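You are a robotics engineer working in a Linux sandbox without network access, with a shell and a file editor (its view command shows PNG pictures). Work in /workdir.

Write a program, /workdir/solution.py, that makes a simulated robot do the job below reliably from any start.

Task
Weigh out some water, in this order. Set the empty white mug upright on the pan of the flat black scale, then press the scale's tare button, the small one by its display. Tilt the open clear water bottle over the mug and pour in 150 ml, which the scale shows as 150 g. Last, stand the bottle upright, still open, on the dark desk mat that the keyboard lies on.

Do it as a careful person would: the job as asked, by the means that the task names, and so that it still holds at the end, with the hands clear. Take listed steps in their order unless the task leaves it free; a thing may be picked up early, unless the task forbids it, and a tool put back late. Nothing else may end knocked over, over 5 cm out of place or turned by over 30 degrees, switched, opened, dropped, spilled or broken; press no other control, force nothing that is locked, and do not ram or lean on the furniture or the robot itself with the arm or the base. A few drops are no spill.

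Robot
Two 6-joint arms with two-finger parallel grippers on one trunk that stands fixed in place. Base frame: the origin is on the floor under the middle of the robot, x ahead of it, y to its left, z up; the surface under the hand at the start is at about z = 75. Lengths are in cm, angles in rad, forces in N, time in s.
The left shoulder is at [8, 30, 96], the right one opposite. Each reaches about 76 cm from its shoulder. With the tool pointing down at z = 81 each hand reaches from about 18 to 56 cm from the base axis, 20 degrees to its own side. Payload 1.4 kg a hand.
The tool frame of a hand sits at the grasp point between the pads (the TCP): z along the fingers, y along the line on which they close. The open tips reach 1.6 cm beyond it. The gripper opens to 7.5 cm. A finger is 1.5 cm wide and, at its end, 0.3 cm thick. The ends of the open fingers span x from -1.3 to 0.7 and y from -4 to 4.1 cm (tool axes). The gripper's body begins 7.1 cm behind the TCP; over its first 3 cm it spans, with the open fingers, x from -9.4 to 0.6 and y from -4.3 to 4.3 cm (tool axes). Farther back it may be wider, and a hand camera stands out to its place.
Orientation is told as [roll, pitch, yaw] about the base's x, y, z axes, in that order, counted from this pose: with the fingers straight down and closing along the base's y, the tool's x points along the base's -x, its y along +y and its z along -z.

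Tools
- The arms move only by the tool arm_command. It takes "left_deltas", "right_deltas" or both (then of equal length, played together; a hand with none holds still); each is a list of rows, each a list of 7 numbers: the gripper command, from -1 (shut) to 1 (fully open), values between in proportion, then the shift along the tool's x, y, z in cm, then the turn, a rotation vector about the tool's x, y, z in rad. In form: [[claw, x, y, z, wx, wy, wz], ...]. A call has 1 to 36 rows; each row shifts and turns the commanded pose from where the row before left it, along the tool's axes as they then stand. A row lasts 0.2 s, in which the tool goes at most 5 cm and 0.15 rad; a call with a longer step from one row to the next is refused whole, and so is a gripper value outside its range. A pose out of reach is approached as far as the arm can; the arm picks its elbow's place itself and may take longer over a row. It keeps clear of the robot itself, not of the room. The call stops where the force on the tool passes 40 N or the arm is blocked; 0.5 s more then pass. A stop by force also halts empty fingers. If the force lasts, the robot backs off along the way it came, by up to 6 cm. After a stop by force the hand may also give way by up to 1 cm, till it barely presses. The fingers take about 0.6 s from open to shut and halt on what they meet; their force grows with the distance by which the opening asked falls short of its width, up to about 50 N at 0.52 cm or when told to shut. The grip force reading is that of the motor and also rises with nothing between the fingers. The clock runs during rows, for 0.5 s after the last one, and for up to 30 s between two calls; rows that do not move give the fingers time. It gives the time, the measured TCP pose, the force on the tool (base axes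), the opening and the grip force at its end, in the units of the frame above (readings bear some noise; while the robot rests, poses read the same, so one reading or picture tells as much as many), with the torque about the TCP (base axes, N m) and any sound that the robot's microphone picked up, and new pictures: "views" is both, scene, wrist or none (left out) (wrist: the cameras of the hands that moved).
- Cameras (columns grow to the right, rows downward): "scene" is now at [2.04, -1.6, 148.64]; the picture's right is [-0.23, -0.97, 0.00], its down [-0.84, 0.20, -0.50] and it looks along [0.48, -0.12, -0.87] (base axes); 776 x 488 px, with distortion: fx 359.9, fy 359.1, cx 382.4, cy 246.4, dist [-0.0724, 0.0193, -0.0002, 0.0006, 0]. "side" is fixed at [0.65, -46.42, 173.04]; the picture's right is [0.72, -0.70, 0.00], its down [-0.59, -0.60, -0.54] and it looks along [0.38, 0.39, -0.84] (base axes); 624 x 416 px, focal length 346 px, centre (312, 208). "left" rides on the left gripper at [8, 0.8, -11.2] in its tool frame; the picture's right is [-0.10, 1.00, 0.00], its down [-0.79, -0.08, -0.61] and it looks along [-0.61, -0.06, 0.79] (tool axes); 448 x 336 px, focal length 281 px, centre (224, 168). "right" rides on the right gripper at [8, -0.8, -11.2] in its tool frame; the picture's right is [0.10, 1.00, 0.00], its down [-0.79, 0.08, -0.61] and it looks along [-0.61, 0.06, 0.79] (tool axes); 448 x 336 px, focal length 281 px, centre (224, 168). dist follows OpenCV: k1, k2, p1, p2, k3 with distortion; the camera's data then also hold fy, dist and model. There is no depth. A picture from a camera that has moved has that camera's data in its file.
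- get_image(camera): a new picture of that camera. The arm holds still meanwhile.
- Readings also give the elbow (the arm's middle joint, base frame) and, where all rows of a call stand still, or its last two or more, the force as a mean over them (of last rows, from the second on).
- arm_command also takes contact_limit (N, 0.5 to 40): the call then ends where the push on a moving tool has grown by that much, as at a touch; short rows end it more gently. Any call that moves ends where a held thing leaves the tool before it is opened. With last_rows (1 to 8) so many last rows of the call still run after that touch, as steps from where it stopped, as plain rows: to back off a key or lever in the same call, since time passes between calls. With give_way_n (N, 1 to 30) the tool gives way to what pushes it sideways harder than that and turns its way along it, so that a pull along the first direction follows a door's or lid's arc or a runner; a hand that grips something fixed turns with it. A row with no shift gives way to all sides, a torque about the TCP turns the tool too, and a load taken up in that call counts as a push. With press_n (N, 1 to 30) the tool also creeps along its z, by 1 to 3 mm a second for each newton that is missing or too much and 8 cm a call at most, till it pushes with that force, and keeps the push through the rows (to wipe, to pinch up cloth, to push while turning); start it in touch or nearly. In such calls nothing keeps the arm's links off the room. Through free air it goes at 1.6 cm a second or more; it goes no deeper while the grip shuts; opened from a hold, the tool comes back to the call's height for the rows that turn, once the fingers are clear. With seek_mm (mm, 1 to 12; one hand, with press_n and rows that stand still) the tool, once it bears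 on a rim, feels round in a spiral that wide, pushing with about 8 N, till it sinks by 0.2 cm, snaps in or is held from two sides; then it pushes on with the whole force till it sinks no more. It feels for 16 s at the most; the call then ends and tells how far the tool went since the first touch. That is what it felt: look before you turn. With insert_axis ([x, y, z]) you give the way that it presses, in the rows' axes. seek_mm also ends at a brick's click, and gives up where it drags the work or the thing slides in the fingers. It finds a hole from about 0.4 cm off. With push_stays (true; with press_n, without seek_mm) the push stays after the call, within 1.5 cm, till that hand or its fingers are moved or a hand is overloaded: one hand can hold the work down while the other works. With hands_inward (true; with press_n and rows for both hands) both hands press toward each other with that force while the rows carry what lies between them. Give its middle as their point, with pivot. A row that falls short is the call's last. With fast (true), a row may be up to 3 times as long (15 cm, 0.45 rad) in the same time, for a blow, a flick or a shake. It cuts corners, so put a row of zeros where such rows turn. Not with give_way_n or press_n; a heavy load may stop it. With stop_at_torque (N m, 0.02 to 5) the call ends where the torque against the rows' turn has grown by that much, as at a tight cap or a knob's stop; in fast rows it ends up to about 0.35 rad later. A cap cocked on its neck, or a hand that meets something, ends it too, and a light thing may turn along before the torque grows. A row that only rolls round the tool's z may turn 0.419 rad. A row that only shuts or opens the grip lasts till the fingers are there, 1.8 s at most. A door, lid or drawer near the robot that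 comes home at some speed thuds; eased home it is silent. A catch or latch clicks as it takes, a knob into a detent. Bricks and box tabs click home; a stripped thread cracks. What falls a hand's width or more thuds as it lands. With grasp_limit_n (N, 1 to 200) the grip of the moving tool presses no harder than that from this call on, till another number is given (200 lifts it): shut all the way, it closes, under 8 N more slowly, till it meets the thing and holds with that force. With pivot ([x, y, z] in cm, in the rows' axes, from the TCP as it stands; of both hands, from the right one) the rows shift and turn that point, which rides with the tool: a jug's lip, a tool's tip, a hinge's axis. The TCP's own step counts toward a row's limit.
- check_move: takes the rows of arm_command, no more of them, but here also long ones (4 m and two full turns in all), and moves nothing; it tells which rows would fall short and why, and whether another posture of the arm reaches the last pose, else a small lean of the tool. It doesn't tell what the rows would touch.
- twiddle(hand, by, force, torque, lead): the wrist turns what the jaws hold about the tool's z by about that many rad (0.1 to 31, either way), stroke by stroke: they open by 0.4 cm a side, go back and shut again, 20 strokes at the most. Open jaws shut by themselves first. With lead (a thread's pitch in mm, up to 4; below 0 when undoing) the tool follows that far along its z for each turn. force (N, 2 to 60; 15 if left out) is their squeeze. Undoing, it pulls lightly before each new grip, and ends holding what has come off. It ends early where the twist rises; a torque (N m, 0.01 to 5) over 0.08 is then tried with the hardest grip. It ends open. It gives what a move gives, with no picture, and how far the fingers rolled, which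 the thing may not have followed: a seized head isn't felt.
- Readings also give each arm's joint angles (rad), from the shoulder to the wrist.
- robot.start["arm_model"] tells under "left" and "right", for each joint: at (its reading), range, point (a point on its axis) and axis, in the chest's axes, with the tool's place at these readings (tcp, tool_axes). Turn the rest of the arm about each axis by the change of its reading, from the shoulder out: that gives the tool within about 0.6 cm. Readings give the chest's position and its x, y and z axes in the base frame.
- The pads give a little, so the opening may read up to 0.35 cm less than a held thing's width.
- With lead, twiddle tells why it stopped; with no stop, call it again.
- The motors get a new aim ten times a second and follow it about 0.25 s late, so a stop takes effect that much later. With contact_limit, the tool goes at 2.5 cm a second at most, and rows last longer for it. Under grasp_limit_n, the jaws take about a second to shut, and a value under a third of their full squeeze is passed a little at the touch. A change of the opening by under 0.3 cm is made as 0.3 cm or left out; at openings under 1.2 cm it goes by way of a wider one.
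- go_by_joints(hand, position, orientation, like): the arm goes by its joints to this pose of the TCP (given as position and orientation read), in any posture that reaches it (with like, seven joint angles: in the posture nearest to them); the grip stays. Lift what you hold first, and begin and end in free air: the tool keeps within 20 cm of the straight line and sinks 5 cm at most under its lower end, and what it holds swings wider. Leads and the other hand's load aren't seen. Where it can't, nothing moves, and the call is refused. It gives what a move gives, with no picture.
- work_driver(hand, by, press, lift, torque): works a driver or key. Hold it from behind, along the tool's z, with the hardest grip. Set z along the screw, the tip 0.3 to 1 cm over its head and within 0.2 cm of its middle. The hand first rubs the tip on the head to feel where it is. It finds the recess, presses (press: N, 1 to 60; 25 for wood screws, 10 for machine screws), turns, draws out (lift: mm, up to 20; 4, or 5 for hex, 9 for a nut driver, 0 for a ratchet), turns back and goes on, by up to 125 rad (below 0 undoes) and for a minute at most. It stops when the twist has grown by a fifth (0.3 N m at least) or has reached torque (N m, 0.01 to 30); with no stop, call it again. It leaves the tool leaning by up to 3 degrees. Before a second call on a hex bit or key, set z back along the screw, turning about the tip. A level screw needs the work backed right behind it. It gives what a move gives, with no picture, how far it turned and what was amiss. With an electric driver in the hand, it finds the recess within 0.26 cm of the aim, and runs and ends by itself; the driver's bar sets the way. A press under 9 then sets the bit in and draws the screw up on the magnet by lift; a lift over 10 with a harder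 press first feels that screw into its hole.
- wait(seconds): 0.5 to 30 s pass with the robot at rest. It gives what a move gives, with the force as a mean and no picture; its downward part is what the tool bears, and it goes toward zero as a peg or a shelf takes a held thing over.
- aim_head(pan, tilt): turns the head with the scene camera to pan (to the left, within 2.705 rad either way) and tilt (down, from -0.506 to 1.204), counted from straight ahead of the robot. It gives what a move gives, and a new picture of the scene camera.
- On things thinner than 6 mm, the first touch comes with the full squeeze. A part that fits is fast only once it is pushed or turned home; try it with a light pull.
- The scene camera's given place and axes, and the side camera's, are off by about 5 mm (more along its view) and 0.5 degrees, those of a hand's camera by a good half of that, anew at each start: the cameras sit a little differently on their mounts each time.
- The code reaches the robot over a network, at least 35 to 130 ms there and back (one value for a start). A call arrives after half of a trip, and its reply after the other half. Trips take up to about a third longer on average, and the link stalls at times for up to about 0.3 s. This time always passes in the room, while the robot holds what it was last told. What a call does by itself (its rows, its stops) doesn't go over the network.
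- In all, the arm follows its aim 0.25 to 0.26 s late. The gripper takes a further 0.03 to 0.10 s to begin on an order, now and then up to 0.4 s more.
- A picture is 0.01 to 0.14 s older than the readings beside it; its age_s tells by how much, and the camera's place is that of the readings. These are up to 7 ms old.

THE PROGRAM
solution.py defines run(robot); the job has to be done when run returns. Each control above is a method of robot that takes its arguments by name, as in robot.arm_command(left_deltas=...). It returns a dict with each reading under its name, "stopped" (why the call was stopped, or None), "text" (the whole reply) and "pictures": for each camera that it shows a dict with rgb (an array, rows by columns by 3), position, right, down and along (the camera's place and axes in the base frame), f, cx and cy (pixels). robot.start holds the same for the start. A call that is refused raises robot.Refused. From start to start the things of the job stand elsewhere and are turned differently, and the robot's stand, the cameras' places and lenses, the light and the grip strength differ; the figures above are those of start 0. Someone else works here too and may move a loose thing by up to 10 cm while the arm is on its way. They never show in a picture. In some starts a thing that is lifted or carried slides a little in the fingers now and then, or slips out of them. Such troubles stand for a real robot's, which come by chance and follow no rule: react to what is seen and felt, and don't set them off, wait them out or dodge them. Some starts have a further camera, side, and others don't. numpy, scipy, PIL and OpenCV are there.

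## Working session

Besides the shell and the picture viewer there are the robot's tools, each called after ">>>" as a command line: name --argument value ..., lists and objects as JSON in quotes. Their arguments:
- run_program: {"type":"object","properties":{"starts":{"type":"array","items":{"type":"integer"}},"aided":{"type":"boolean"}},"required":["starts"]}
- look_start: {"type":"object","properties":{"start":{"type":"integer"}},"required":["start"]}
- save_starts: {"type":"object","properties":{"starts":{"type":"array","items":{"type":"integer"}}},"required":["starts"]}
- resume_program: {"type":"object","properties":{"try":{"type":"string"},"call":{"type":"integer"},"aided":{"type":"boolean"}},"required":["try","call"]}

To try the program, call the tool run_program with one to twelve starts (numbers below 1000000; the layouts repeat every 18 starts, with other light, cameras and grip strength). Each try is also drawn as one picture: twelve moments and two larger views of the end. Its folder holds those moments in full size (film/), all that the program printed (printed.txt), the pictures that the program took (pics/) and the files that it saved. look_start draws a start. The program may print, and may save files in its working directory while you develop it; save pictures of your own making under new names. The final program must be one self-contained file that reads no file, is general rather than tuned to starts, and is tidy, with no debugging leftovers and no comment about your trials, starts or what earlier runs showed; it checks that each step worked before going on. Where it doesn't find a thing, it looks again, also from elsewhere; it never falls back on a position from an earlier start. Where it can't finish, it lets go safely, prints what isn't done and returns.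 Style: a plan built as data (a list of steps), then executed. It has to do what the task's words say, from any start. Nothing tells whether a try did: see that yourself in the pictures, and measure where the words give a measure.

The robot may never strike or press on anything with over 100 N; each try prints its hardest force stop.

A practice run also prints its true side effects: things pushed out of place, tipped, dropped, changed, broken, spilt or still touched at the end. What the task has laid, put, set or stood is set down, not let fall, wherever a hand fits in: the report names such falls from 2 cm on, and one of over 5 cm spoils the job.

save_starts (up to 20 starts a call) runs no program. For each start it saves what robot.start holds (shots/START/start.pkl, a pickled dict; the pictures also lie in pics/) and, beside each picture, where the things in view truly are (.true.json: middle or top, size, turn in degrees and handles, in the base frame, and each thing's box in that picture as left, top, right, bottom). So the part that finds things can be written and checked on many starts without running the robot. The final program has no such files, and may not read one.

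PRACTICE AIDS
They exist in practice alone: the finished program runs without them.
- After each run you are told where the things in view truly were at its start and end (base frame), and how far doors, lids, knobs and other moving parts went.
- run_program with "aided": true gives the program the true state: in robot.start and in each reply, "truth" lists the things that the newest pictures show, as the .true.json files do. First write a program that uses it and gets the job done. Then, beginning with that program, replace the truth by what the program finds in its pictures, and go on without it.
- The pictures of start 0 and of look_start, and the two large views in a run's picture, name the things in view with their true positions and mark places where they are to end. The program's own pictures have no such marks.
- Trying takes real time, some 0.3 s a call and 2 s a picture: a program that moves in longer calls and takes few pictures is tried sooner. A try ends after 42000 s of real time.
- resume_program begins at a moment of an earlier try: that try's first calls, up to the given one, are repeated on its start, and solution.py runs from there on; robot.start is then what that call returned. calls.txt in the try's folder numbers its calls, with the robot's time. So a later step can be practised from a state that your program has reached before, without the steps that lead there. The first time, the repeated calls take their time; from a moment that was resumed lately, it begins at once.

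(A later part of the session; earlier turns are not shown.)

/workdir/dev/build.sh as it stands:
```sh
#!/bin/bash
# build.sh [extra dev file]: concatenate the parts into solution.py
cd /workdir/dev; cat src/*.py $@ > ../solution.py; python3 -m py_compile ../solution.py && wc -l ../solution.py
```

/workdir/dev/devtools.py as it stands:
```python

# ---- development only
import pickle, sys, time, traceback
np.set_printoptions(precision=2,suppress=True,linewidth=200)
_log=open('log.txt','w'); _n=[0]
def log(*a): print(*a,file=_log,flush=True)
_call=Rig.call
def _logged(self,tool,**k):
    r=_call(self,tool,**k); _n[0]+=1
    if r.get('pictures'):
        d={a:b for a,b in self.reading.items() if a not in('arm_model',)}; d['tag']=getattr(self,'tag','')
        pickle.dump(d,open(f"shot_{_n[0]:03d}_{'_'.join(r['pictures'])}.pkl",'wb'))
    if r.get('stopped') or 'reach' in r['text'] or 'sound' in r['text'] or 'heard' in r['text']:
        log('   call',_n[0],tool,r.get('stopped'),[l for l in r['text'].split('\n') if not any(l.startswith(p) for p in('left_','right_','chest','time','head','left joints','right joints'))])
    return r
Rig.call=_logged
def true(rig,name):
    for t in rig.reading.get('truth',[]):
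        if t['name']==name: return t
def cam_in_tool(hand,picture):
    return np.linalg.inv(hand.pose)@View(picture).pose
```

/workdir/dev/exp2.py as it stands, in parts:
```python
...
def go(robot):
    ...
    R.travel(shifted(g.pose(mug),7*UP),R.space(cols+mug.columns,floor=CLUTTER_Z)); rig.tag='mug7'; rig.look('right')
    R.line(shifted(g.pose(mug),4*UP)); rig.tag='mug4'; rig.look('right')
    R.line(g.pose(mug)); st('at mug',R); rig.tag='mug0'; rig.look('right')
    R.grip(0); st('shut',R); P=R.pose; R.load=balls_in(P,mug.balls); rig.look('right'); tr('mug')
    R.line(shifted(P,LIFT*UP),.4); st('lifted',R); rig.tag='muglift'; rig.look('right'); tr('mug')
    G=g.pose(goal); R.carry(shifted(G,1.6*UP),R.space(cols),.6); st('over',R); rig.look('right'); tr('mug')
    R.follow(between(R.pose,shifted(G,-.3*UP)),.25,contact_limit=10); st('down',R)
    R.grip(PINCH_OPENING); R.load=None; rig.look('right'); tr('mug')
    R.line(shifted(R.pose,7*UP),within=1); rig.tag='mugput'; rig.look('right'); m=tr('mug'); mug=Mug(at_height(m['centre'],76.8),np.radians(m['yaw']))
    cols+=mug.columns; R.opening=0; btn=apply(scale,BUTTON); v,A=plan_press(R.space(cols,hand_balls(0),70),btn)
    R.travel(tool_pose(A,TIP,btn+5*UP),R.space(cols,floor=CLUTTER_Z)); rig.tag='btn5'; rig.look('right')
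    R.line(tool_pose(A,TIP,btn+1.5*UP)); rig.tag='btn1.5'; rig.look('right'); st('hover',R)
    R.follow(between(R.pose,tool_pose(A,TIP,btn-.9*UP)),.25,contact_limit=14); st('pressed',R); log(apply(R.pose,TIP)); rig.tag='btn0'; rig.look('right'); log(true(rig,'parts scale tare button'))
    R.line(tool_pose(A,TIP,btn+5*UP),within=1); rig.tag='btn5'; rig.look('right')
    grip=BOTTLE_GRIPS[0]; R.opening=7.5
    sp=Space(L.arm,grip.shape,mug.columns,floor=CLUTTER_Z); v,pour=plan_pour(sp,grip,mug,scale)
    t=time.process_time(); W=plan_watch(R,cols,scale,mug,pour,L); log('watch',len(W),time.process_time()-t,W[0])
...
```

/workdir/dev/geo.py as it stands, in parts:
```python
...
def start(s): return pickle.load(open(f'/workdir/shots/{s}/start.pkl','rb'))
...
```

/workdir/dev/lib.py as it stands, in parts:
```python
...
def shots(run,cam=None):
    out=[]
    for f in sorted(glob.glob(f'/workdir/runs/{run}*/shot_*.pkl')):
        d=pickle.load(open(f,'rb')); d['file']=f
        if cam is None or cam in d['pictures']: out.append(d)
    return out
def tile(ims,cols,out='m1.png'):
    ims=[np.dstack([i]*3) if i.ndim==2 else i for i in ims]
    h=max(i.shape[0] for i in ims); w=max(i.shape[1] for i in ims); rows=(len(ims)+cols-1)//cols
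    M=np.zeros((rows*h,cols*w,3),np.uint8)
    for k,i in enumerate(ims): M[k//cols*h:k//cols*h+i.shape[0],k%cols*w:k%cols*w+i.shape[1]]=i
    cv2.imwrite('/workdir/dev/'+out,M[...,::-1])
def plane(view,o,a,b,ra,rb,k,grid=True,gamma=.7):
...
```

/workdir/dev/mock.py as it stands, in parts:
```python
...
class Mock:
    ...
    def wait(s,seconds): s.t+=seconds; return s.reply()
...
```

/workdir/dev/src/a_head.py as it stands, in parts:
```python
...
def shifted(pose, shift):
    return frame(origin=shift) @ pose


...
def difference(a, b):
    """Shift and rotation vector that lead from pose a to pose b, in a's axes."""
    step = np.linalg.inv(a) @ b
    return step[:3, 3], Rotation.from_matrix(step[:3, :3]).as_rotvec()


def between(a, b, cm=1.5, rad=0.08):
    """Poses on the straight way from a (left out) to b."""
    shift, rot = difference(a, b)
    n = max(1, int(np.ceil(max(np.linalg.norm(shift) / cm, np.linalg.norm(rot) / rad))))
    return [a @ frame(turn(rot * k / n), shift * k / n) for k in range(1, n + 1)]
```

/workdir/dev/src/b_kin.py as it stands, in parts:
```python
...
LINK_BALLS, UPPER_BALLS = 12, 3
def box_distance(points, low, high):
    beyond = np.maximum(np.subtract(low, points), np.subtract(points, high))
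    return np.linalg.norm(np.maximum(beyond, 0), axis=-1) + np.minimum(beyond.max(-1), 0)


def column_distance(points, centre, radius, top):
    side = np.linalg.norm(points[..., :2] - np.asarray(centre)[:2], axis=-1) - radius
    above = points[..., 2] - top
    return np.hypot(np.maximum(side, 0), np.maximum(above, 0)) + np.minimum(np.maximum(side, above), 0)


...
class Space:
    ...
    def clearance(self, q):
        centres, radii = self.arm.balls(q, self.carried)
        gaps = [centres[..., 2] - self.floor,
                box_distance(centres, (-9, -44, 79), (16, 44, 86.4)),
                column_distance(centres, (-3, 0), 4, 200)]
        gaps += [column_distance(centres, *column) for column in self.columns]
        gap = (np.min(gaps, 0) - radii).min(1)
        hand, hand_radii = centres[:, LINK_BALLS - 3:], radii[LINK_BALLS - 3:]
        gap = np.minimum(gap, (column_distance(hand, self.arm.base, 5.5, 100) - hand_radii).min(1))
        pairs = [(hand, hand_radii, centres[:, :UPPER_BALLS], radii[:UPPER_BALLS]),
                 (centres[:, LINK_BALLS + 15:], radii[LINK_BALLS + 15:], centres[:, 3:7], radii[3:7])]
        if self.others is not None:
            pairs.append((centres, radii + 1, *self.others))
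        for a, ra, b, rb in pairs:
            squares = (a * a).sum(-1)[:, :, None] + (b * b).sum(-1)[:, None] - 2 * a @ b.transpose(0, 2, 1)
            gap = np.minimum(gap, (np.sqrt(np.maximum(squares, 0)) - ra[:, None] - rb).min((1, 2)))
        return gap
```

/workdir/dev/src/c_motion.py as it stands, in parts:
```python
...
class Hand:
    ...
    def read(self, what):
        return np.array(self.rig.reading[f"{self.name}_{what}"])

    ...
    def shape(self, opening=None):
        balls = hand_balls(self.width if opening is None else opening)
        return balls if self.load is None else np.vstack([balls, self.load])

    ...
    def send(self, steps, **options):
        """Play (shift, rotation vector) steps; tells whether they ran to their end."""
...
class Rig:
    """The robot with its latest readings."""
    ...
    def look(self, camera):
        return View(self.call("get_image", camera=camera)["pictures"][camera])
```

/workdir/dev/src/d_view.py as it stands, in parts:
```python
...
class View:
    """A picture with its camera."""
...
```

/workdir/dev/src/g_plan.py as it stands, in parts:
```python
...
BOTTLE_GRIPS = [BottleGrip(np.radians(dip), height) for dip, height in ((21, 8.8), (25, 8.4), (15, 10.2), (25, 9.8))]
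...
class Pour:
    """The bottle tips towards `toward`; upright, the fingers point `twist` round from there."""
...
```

```bash
cd /workdir/dev; python3 - <<'E'
s=open('src/b_kin.py').read()
s=s.replace('''        gaps = [centres[..., 2] - self.floor,
                box_distance(centres, (-9, -44, 79), (16, 44, 86.4)),
                column_distance(centres, (-3, 0), 4, 200)]
''','''        gaps = [box_distance(centres, (-9, -44, 79), (16, 44, 86.4)), column_distance(centres, (-3, 0), 4, 200)]
''').replace('''        gap = (np.min(gaps, 0) - radii).min(1)
''','''        gap = (np.min(gaps, 0) - radii).min(1)
        gap = np.minimum(gap, (centres[..., 2] - radii)[:, UPPER_BALLS:].min(1) - self.floor)
''')
open('src/b_kin.py','w').write(s)
E
sed -i 's/log(traceback.format_exc()); print(.FAILED.)/log(traceback.format_exc()); print("FAILED",traceback.format_exc()[-420:])/; s/t=true(rig,n); log(.   true.,n,t and {k:t\[k\] for k in(.centre.,.yaw.,.tilt.,.foot_top_z.)}); return t/t=true(rig,n); log("   true",n,t and [t[k] for k in("centre","yaw","tilt","foot_top_z")]); return t/' exp2.py
sed -i "s/m=tr('mug'); mug=Mug(at_height(m\['centre'\],76.8),np.radians(m\['yaw'\]))/m=tr('mug'); mug=goal if hasattr(robot,'reply') else Mug(at_height(m['centre'],76.8),np.radians(m['yaw']))/" exp2.py
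./build.sh devtools.py exp2.py; python3 mock.py 0 1 2 3 4 5 6 7 8 9 11 12 13 14 15 16 17 2>&1 | cut -c1-200 | grep -v '\^\^\|~~'
```

```text
825 ../solution.py
0 calls 62 t 106
1 calls 62 t 103
2 calls 62 t 103
3 calls 62 t 109
FAILED  (most recent call last):
  File "/workdir/solution.py", line 770, in run
    try: go(robot)
  File "/workdir/solution.py", line 800, in go
    t=time.process_time(); W=plan_watch(R,cols,scale,mug,pour,L); log('watch',len(W),time.process_time()-t,W[0])
IndexError: list index out of range

4 calls 17 t 42
FAILED  (most recent call last):
  File "/workdir/solution.py", line 770, in run
    try: go(robot)
  File "/workdir/solution.py", line 800, in go
    t=time.process_time(); W=plan_watch(R,cols,scale,mug,pour,L); log('watch',len(W),time.process_time()-t,W[0])
IndexError: list index out of range

5 calls 17 t 37
6 calls 62 t 105
7 calls 62 t 105
8 calls 62 t 105
9 calls 62 t 104
11 calls 62 t 104
12 calls 62 t 104
13 calls 62 t 104
14 calls 62 t 107
15 calls 62 t 108
16 calls 62 t 108
17 calls 62 t 105
```

>>> run_program --starts '[1]' --aided true

```text
start 1: the program ran to its end; ended at 143 s after 150 calls; force stops 0; side effects: none; picture: runs/007_start1/film.png
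truly, at the start (base frame, cm): mug middle [47.3, -23.6, 79.7], turned -47.0 degrees; parts scale pan top [44.8, -1.0, 76.8], turned -90.0 degrees; parts scale tare button middle [34.4, -6.5, 76.9], slid to -0.0 (shut 0.0, open 0.2); water bottle middle [42.4, 16.8, 85.6], turned -88.0 degrees; desk mat middle [65.9, 36.5, 75.1], turned -93.0 degrees; lid middle [35.0, 35.0, 75.6], turned -90.0 degrees; space bar middle [62.4, 45.8, 76.2], slid to -0.0 (shut 0.0, open 0.2); Alt Gr key middle [65.5, 40.8, 76.2], slid to -0.0 (shut 0.0, open 0.2); right Ctrl key middle [66.7, 39.0, 76.2], slid to -0.0 (shut 0.0, open 0.2); Alt key middle [59.4, 50.6, 76.2], slid to -0.0 (shut 0.0, open 0.2); left arrow key middle [67.3, 37.2, 76.2], slid to -0.0 (shut 0.0, open 0.2); Menu key middle [58.4, 52.2, 76.1], slid to -0.0 (shut 0.0, open 0.2); down arrow key middle [68.2, 35.6, 76.2], slid to -0.0 (shut 0.0, open 0.2); parts scale middle [43.0, -1.0, 75.9], turned -90.0 degrees; N key middle [64.9, 45.2, 76.4], slid to -0.0 (shut 0.0, open 0.2); B key middle [63.9, 46.7, 76.4], slid to -0.0 (shut 0.0, open 0.2)
truly, at the end (base frame, cm): mug middle [46.2, -2.6, 81.5], turned -43.0 degrees; parts scale pan top [44.8, -1.0, 76.8], turned -90.0 degrees; parts scale tare button middle [34.4, -6.5, 76.9], slid to -0.0 (shut 0.0, open 0.2); water bottle middle [56.6, 25.6, 85.9], turned -105.0 degrees; desk mat middle [65.9, 36.6, 75.1], turned -93.0 degrees; Alt Gr key middle [65.5, 40.8, 76.2], slid to -0.0 (shut 0.0, open 0.2); right Ctrl key middle [66.7, 39.0, 76.2], slid to -0.0 (shut 0.0, open 0.2); space bar middle [62.4, 45.8, 76.2], slid to -0.0 (shut 0.0, open 0.2); full stop key middle [67.9, 40.4, 76.4], slid to -0.0 (shut 0.0, open 0.2); Comma key middle [66.9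, 42.0, 76.4], slid to -0.0 (shut 0.0, open 0.2); lid middle [35.0, 35.0, 75.6], turned -90.0 degrees; Slash key middle [68.9, 38.8, 76.4], slid to -0.0 (shut 0.0, open 0.2); M key middle [65.9, 43.6, 76.4], slid to -0.0 (shut 0.0, open 0.2); N key middle [64.9, 45.2, 76.4], slid to -0.0 (shut 0.0, open 0.2); right Shift key middle [70.5, 36.2, 76.4], slid to -0.0 (shut 0.0, open 0.2); B key middle [63.9, 46.8, 76.4], slid to -0.0 (shut 0.0, open 0.2)
truly, parts that move: parts scale tare button slides from 0 (shut) to 2 (open) mm: -0 at the start, -0 to 2 on the way, -0 at the end; space bar slides from 0 (shut) to 2 (open) mm: -0 at the start, -0 to -0 on the way, -0 at the end; Alt Gr key slides from 0 (shut) to 2 (open) mm: -0 at the start, -0 to -0 on the way, -0 at the end; right Ctrl key slides from 0 (shut) to 2 (open) mm: -0 at the start, -0 to -0 on the way, -0 at the end; Alt key slides from 0 (shut) to 2 (open) mm: -0 at the start, -0 to -0 on the way, -0 at the end; left arrow key slides from 0 (shut) to 2 (open) mm: -0 at the start, -0 to -0 on the way, -0 at the end; Menu key slides from 0 (shut) to 2 (open) mm: -0 at the start, -0 to -0 on the way, -0 at the end; down arrow key slides from 0 (shut) to 2 (open) mm: -0 at the start, -0 to -0 on the way, -0 at the end
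```

```bash
cd /workdir; cut -c1-170 runs/007_start1/log.txt | awk '/^[0-9][0-9] /{printf "%s | ",$0; if(++n%4==0)print ""; next}1'; cat > dev/show.py <<'E'
from lib import *
import re
run,cam,pat,cols,sc=sys.argv[1],sys.argv[2],sys.argv[3],int(sys.argv[4]),float(sys.argv[5])
ims=[]
for d in shots(run):
    for c,p in d['pictures'].items():
        name=os.path.basename(d['file'])[5:8]+' '+d['tag']
        if re.search(cam,c) and re.search(pat,name):
            im=cv2.resize(p['rgb'],None,fx=sc,fy=sc,interpolation=cv2.INTER_AREA if sc<1 else cv2.INTER_CUBIC); cv2.putText(im,name,(3,14),0,.5,(255,255,0)); ims.append(im)
tile(ims,cols); print(len(ims))
E
cd dev; python3 show.py 007 'left|right' 'mug|btn|watch|bot|ready|tilt48|stood' 6 0.66
```

```text
at mug 20.3 [ 45.01 -20.76  83.44] F [ 0.  -0.2  1.2] w 4.22 0.1 None
shut 21.8 [ 44.61 -20.54  83.2 ] F [-0.7 -0.8  1.3] w 0.63 59.4 None
   true mug [[48.3, -24.8, 80.1], -41.0, 5, [74.8, 85.4]]
lifted 24.7 [ 44.54 -20.6   86.61] F [ 3.5  0.3 -5.6] w 0.63 60.3 None
   true mug [[48.1, -24.8, 83.4], -41.0, 5, [78.1, 88.7]]
over 29.1 [42.43  1.73 86.67] F [-4.9 -5.2 -4.6] w 0.63 60.6 None
   true mug [[46.2, -2.7, 83.4], -41.0, 6, [78.0, 88.8]]
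down 30.9 [42.5   1.98 85.27] F [-1.8 -1.8 -0.9] w 0.63 59.8 None
   true mug [[46.2, -2.6, 81.5], -43.0, 0, [76.8, 86.3]]
   true mug [[46.2, -2.6, 81.5], -43.0, 0, [76.8, 86.3]]
hover 41.4 [34.56 -7.66 79.7 ] F [0.5 0.3 1.6] w 0.0 45.8 None
   call 33 arm_command None ['heard: click']
pressed 43.3 [34.63 -7.45 78.44] F [-2.4 -2.8  9.9] w 0.0 45.7 None
[34.44 -6.4  77.21]
{'name': 'parts scale tare button', 'centre': [34.4, -6.5, 76.7], 'handles': [[34.4, -6.5, 76.8]], 'moves': 'slides', 'axis': [0.0, 0.0, -1.0], 'now': 0.2, 'shut_open': [
watch 94 0.38640287400000006 [[ 0.32 -0.71  0.63 30.27]
 [-0.95 -0.27  0.18 -8.7 ]
 [ 0.04 -0.65 -0.76 92.86]
 [ 0.    0.    0.    1.  ]]
   true water bottle [[42.4, 16.8, 85.6], -88.0, 0, [75.0, 96.3]]
   true water bottle [[42.4, 16.8, 85.6], -88.0, 0, [75.0, 96.3]]
   true water bottle [[42.4, 16.8, 85.6], -88.0, 0, [75.0, 96.3]]
at bottle 64.4 [42.75 16.56 83.75] F [-0.5  0.5  4. ] w 7.51 0.1 None
shut 66.4 [42.99 16.77 83.78] F [ 0.  -1.2  0.9] w 5.59 20.3 None
   true water bottle [[42.4, 16.8, 85.7], -89.0, 2, [74.9, 96.6]]
lifted 70.8 [42.44 16.55 87.09] F [ 1.3 -0.8 -7.2] w 5.44 20.8 None
   true water bottle [[41.8, 16.6, 88.9], -89.0, 4, [78.0, 99.8]]
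ready 74.5 [50.12  7.95 87.66] F [-3.1  2.1 -1.6] w 5.44 20.0 None
   true water bottle [[49.5, 8.1, 89.5], -85.0, 4, [78.6, 100.4]]
   true water bottle [[49.3, 7.4, 89.6], -74.0, 44, [78.9, 100.3]]
48 80.9 [50.42  8.21 88.55] F [ 3.  -1.9 -5.2] w 5.4 21.9 None | 52 51.97 71 82.1 48 | 55 54.88 73 83.0 51 | 58 58.02 75 83.8 54 | 
61 60.92 77 84.7 57 | 64 63.78 79 85.6 60 | 64 63.78 81 86.7 60 | 64 63.78 83 88.9 60 | 
67 67.23 85 89.8 63 | 67 67.23 87 90.9 63 | 67 67.23 89 93.0 63 | 70 70.1 91 93.9 66 | 
70 70.1 93 95.1 66 | 70 70.1 95 97.2 66 | 72 72.25 97 98.1 68 | 72 72.25 99 99.3 68 | 
72 72.25 101 101.4 68 | 74 73.8 103 102.3 70 | 74 73.8 105 103.4 70 | 74 73.8 107 105.6 70 | 
76 76.09 109 106.4 72 | 76 76.09 111 107.6 72 | 76 76.09 113 109.8 72 | 78 78.01 115 110.6 74 | 
78 78.01 117 111.8 74 | 78 78.01 119 114.0 74 | 80 80.27 121 114.8 76 | 80 80.27 123 116.0 76 | 
80 80.27 125 118.2 76 | 82 82.01 127 119.0 78 | 82 82.01 129 120.2 78 | 82 82.01 131 122.3 78 | 
over 136.6 [57.8  25.87 86.37] F [ 0.4  0.2 -8. ] w 5.37 21.1 None
down 138.6 [58.29 25.9  84.75] F [-4.3 -1.  -1.7] w 5.37 20.7 None
   true water bottle [[57.7, 25.9, 86.6], -85.0, 3, [75.7, 97.5]]
   true water bottle [[57.5, 25.5, 86.0], -85.0, 1, [75.2, 96.7]]
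   true water bottle [[56.6, 25.6, 85.9], -105.0, 0, [75.3, 96.6]]
25
```

View /workdir/dev/m1.png

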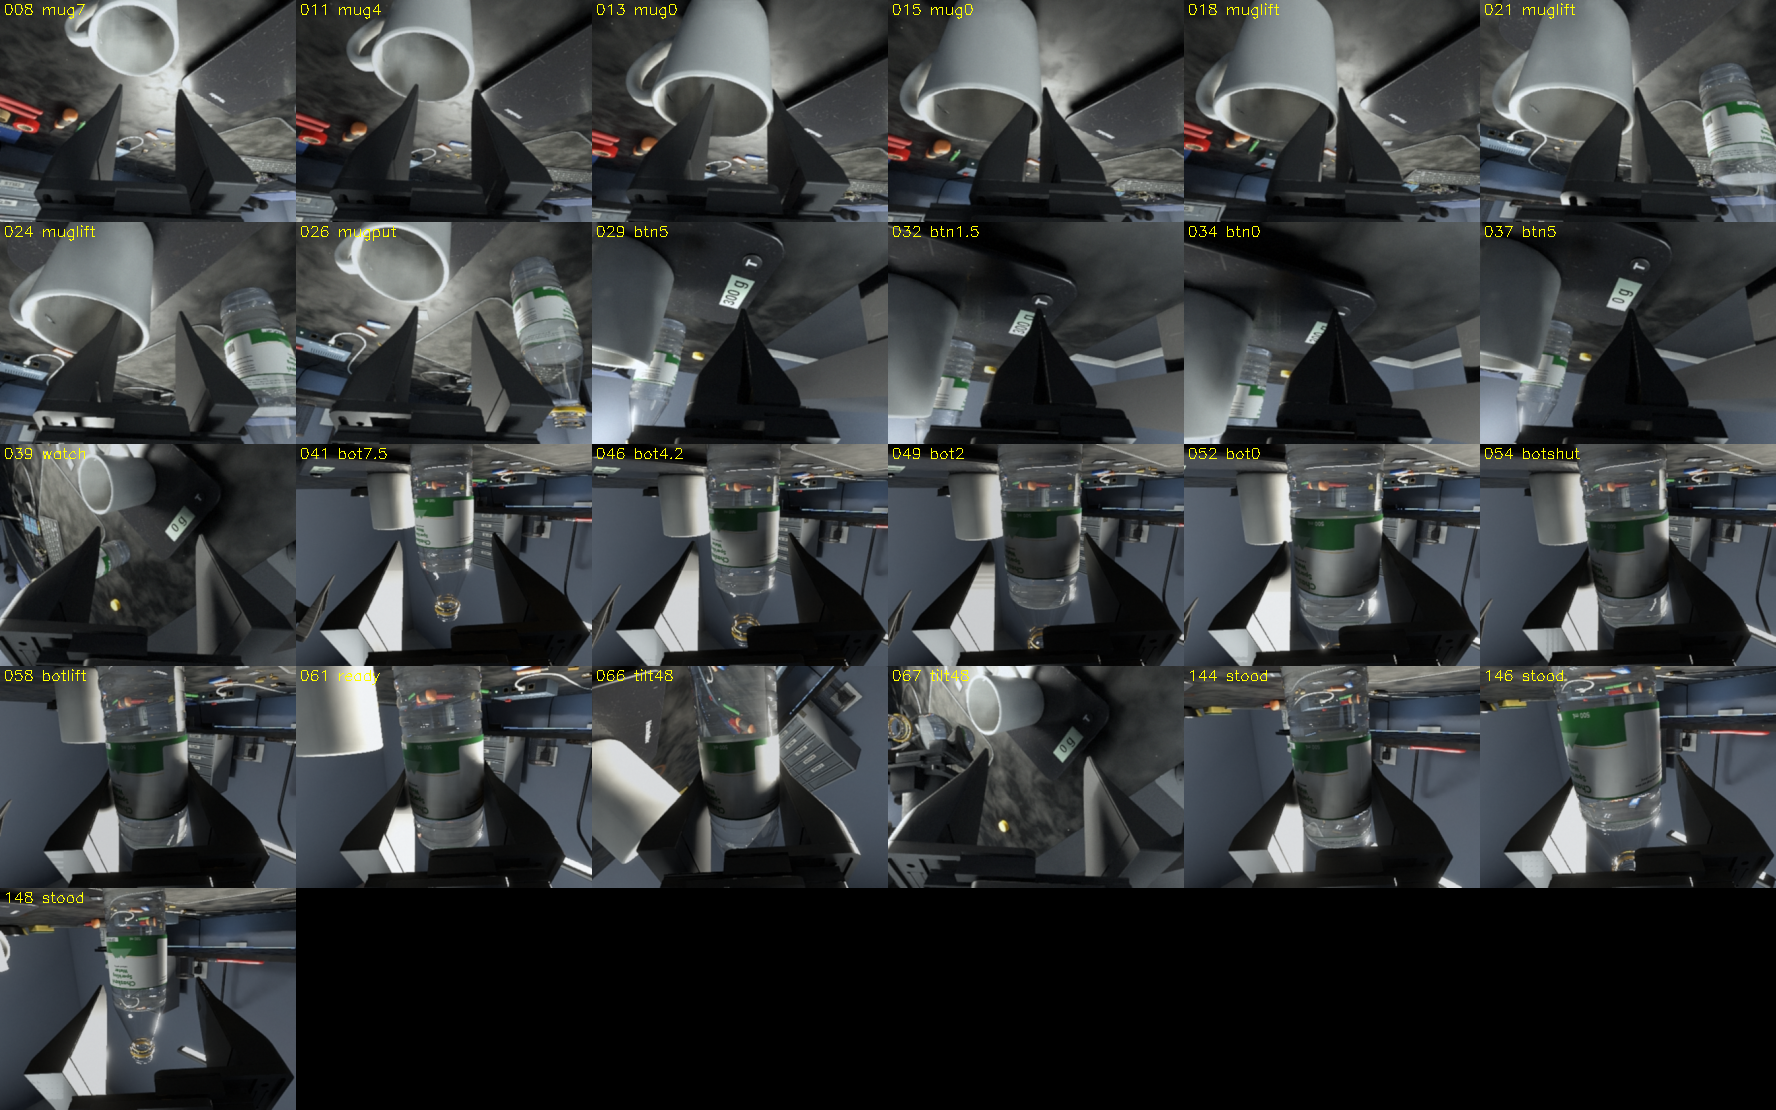

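```bash
cd /workdir/dev; cat > t1.py <<'E'
from lib import *
ims=[];big=[]
for d in shots('007','right'):
    if d['tag'].startswith('tilt') or d['tag']=='back':
        v=View(d['pictures']['right']); im=plane(v,(44.8-10.6,-1,76.8),np.array([0,-1,0]),np.array([-1,0,0]),(-5,5),(-3.5,3.5),16,False,1)
        cv2.putText(im,f"{d['tag']} {d['time_s']}",(3,12),0,.45,(255,255,0)); ims.append(im); big.append(d['pictures']['right']['rgb'])
tile(ims[4:],10,'m2.png'); a=cv2.imread('m2.png')[...,::-1]
sc=shots('007','scene')[-2]['pictures']['scene']['rgb']; sd=shots('007','side')[-2]['pictures']['side']['rgb']
row=np.hstack([big[-4],cv2.resize(sc[130:298,300:524],(448,336),interpolation=cv2.INTER_CUBIC),cv2.resize(sd[70:280,230:510],(448,336),interpolation=cv2.INTER_CUBIC)])
tile([a,np.pad(row,((0,0),(0,1600-row.shape[1]),(0,0)))],1)
E
python3 t1.py
```

```text
(no output)
```

View /workdir/dev/m1.png

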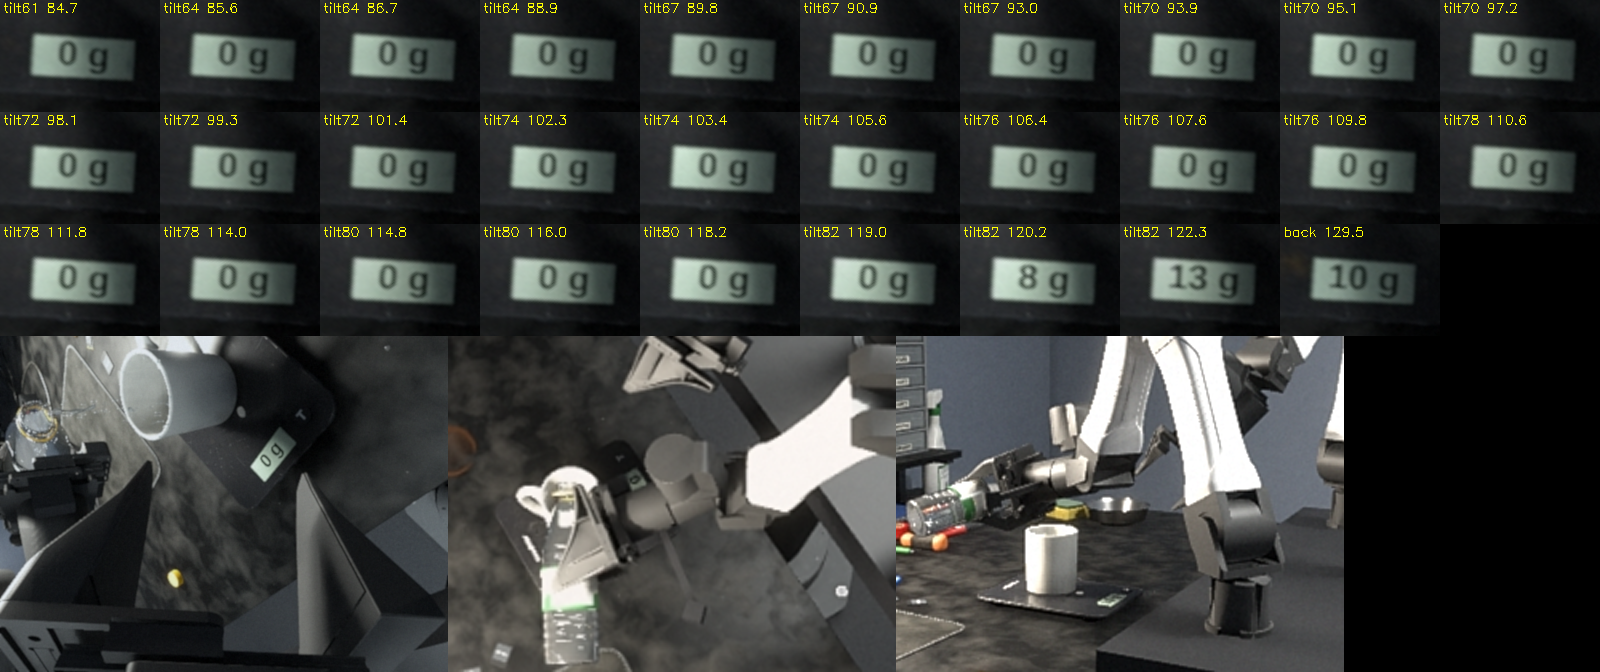

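```bash
cd /workdir/dev; cat > t1.py <<'E'
from lib import *
ims=[]
for d in shots('007','right'):
    if d['tag'] in('tilt78','tilt80','tilt82','back'):
        im=d['pictures']['right']['rgb'][0:170,0:300]; im=cv2.resize((255*(im/255.)**.7).astype(np.uint8),None,fx=1.9,fy=1.9,interpolation=cv2.INTER_CUBIC)
        cv2.putText(im,f"{d['tag']} {d['time_s']}",(3,12),0,.45,(255,255,0)); ims.append(im)
tile(ims[1:],3)
E
python3 t1.py
```

```text
(no output)
```

View /workdir/dev/m1.png

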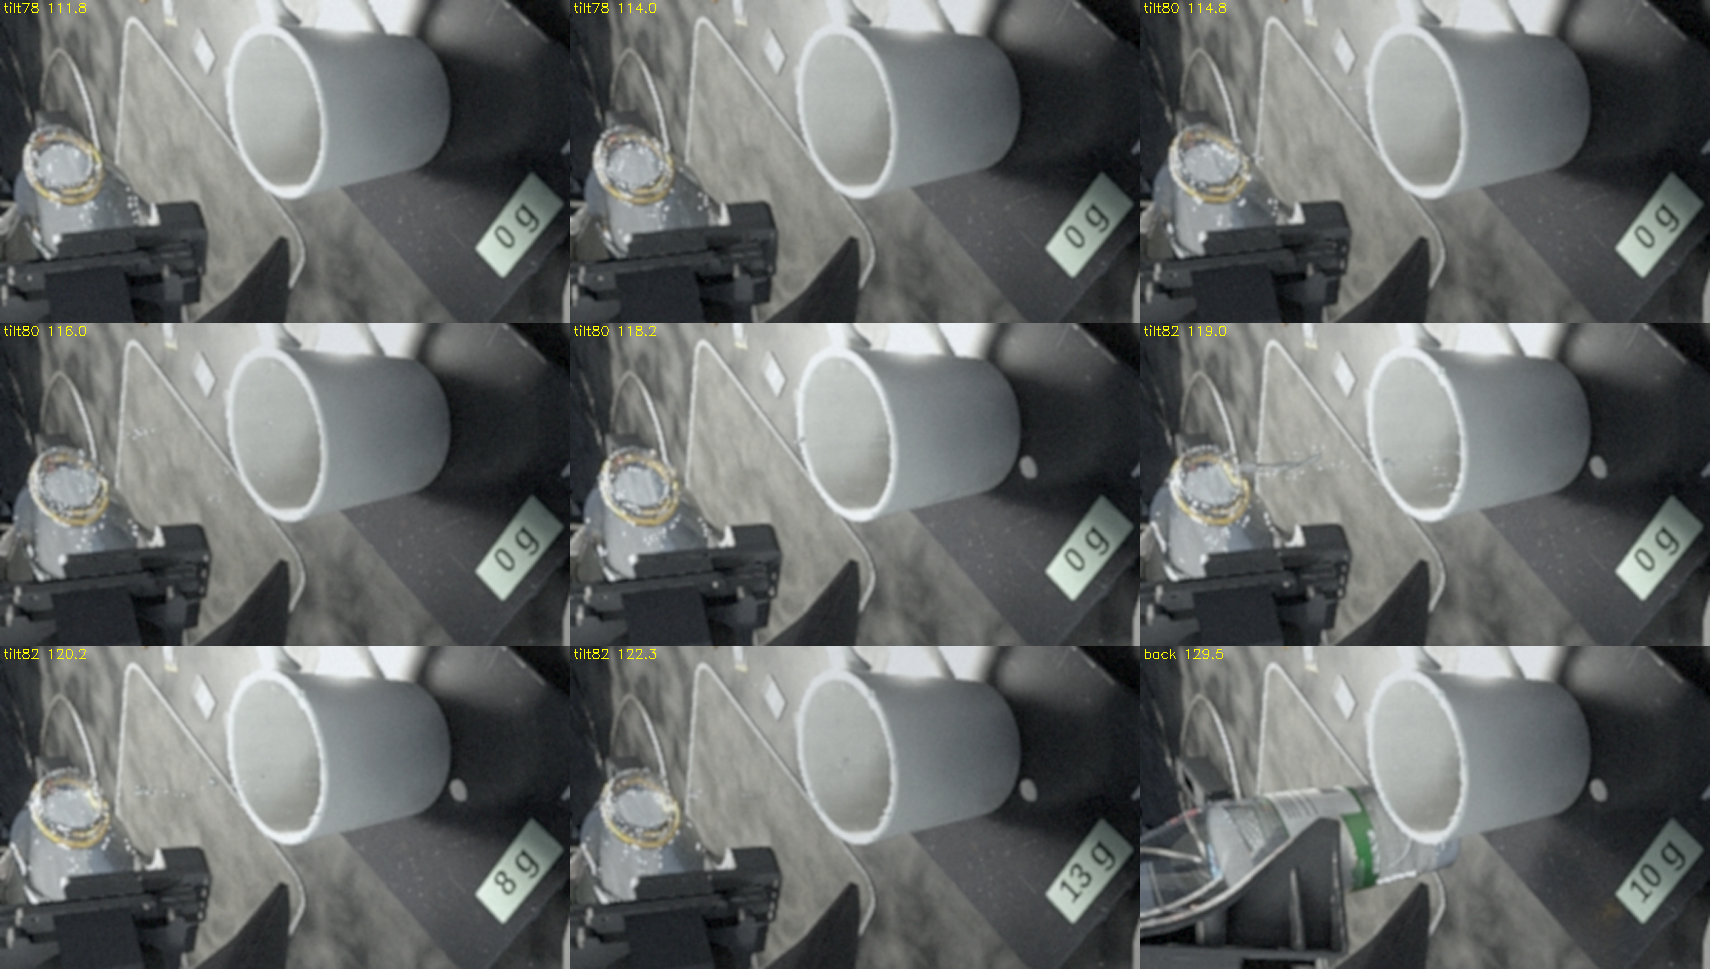

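```bash
cd /workdir/dev; python3 - <<'E'
from lib import *
d=shots('007','right')[-1]
for t in d['truth']:
    if 'key' not in t['name']: print({k:v for k,v in t.items() if k not in('box','handles','size')})
E
grep -n "" ../runs/007_start1/calls.txt | sed -n '60,72p;108,114p' | tr '\n' ';'
cat > exp3.py <<'E'

def run(robot):
    try: go(robot)
    except Exception: log(traceback.format_exc()); print("FAILED",traceback.format_exc()[-420:])
def go(robot):
    st=pickle.load(open('/workdir/shots/1/start.pkl','rb'))
    class Fake: start=st
    rig=Rig(Fake); rig.robot=robot; log(list(robot.start)); rig.wait(.5); L,R=rig.hands['left'],rig.hands['right']; L.opening=0
    grip=BOTTLE_GRIPS[0]; pour=Pour(grip,np.radians(-120),np.radians(75)); rim=np.array([46.2,-2.6,86.3])
    def pose(a): return shifted(pour.pose(rim,np.radians(a)),(0,0,-1.0*(a>77)))
    last=pour.pose(rim,np.radians(76))
    for a,n in ((78,1),(83,14),(86,14),(79,10),(88,10),(90,10),(92,10),(80,8)):
        nxt=pose(a); L.send([difference(x,y) for x,y in zip([last]+between(last,nxt,2,.06),between(last,nxt,2,.06))]); last=nxt; rig.tag=f'tilt{a}'
        for k in range(n):
            rig.look('right'); t=true(rig,'water bottle')
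            if k>=4: rig.wait(.5 if k<10 else 1.5)
        log(a,rig.reading['time_s'],t and t['tilt'],L.read('wrist_force'),L.width)
    rig.wait(10); rig.look('right')
E
./build.sh devtools.py exp3.py
```

```text
{'name': 'mug', 'centre': [46.2, -2.6, 81.5], 'yaw': -43.0, 'tilt': 0, 'foot_top_z': [76.8, 86.3]}
{'name': 'parts scale pan', 'top': [44.8, -1.0, 76.8], 'yaw': -90.0}
{'name': 'parts scale tare button', 'centre': [34.4, -6.5, 76.9], 'moves': 'slides', 'axis': [0.0, 0.0, -1.0], 'now': -0.0, 'shut_open': [0.0, 0.2]}
{'name': 'water bottle', 'centre': [49.3, 7.9, 89.7], 'yaw': -85.0, 'tilt': 4, 'foot_top_z': [78.8, 100.6]}
{'name': 'desk mat', 'centre': [65.9, 36.5, 75.1], 'yaw': -93.0, 'tilt': 0, 'foot_top_z': [75.0, 75.3]}
{'name': 'parts scale', 'centre': [43.0, -1.0, 75.9], 'yaw': -90.0, 'tilt': 0, 'foot_top_z': [75.0, 76.8]}
{'name': 'memory card', 'centre': [62.8, 9.8, 75.1], 'yaw': -50.0, 'tilt': 0, 'foot_top_z': [75.0, 75.2]}
{'name': 'memory card', 'centre': [67.8, 10.4, 75.1], 'yaw': -108.0, 'tilt': 0, 'foot_top_z': [75.0, 75.2]}
{'name': 'blue backup stick', 'centre': [72.5, 3.7, 75.4], 'yaw': 20.0, 'tilt': 90, 'foot_top_z': [75.0, 75.8]}
{'name': 'spare drive', 'centre': [73.8, 10.0, 75.1], 'yaw': -66.0, 'tilt': 0, 'foot_top_z': [75.0, 75.2]}
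{'name': 'orange rescue stick', 'centre': [77.2, 2.7, 75.4], 'yaw': -15.0, 'tilt': 90, 'foot_top_z': [75.0, 75.8]}
{'name': 'lid', 'centre': [35.0, 35.0, 75.6], 'yaw': -90.0, 'tilt': 0, 'foot_top_z': [75.0, 76.3]}
60:60 74.5 s arm_command;61:61 74.6 s get_image;62:62 78.4 s arm_command;63:63 79.4 s arm_command;64:64 80.2 s arm_command;65:65 80.9 s arm_command;66:66 81.0 s get_image;67:67 81.1 s get_image;68:68 81.2 s get_image;69:69 81.3 s get_image;70:70 82.1 s arm_command;71:71 82.2 s get_image;72:72 83.0 s arm_command;108:108 106.4 s arm_command;109:109 106.5 s get_image;110:110 107.6 s wait;111:111 107.7 s get_image;112:112 109.8 s wait;113:113 109.8 s get_image;114:114 110.6 s arm_command;785 ../solution.py
```

```bash
cd /workdir; ls; ls dev dev/src runs; wc -l dev/src/* dev/*.py; cat dev/exp3.py
```

```text
__pycache__
dev
pics
runs
shots
solution.py
start0
dev:
build.sh
devtools.py
exp1.py
exp2.py
exp3.py
geo.py
lib.py
m1.png
m2.png
m3.png
mock.py
mont.py
show.py
src
summ.py
t1.py

dev/src:
a_head.py
b_kin.py
c_motion.py
d_view.py
g_plan.py

runs:
002_start10
004_start1
005_start4
006_start1
007_start1
  100 dev/src/a_head.py
  138 dev/src/b_kin.py
  216 dev/src/c_motion.py
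   49 dev/src/d_view.py
  243 dev/src/g_plan.py
   21 dev/devtools.py
   36 dev/exp1.py
   58 dev/exp2.py
   18 dev/exp3.py
   24 dev/geo.py
   25 dev/lib.py
   25 dev/mock.py
   11 dev/mont.py
   10 dev/show.py
   12 dev/summ.py
    7 dev/t1.py
  993 total

def run(robot):
    try: go(robot)
    except Exception: log(traceback.format_exc()); print("FAILED",traceback.format_exc()[-420:])
def go(robot):
    st=pickle.load(open('/workdir/shots/1/start.pkl','rb'))
    class Fake: start=st
    rig=Rig(Fake); rig.robot=robot; log(list(robot.start)); rig.wait(.5); L,R=rig.hands['left'],rig.hands['right']; L.opening=0
    grip=BOTTLE_GRIPS[0]; pour=Pour(grip,np.radians(-120),np.radians(75)); rim=np.array([46.2,-2.6,86.3])
    def pose(a): return shifted(pour.pose(rim,np.radians(a)),(0,0,-1.0*(a>77)))
    last=pour.pose(rim,np.radians(76))
    for a,n in ((78,1),(83,14),(86,14),(79,10),(88,10),(90,10),(92,10),(80,8)):
        nxt=pose(a); L.send([difference(x,y) for x,y in zip([last]+between(last,nxt,2,.06),between(last,nxt,2,.06))]); last=nxt; rig.tag=f'tilt{a}'
        for k in range(n):
            rig.look('right'); t=true(rig,'water bottle')
            if k>=4: rig.wait(.5 if k<10 else 1.5)
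        log(a,rig.reading['time_s'],t and t['tilt'],L.read('wrist_force'),L.width)
    rig.wait(10); rig.look('right')
```

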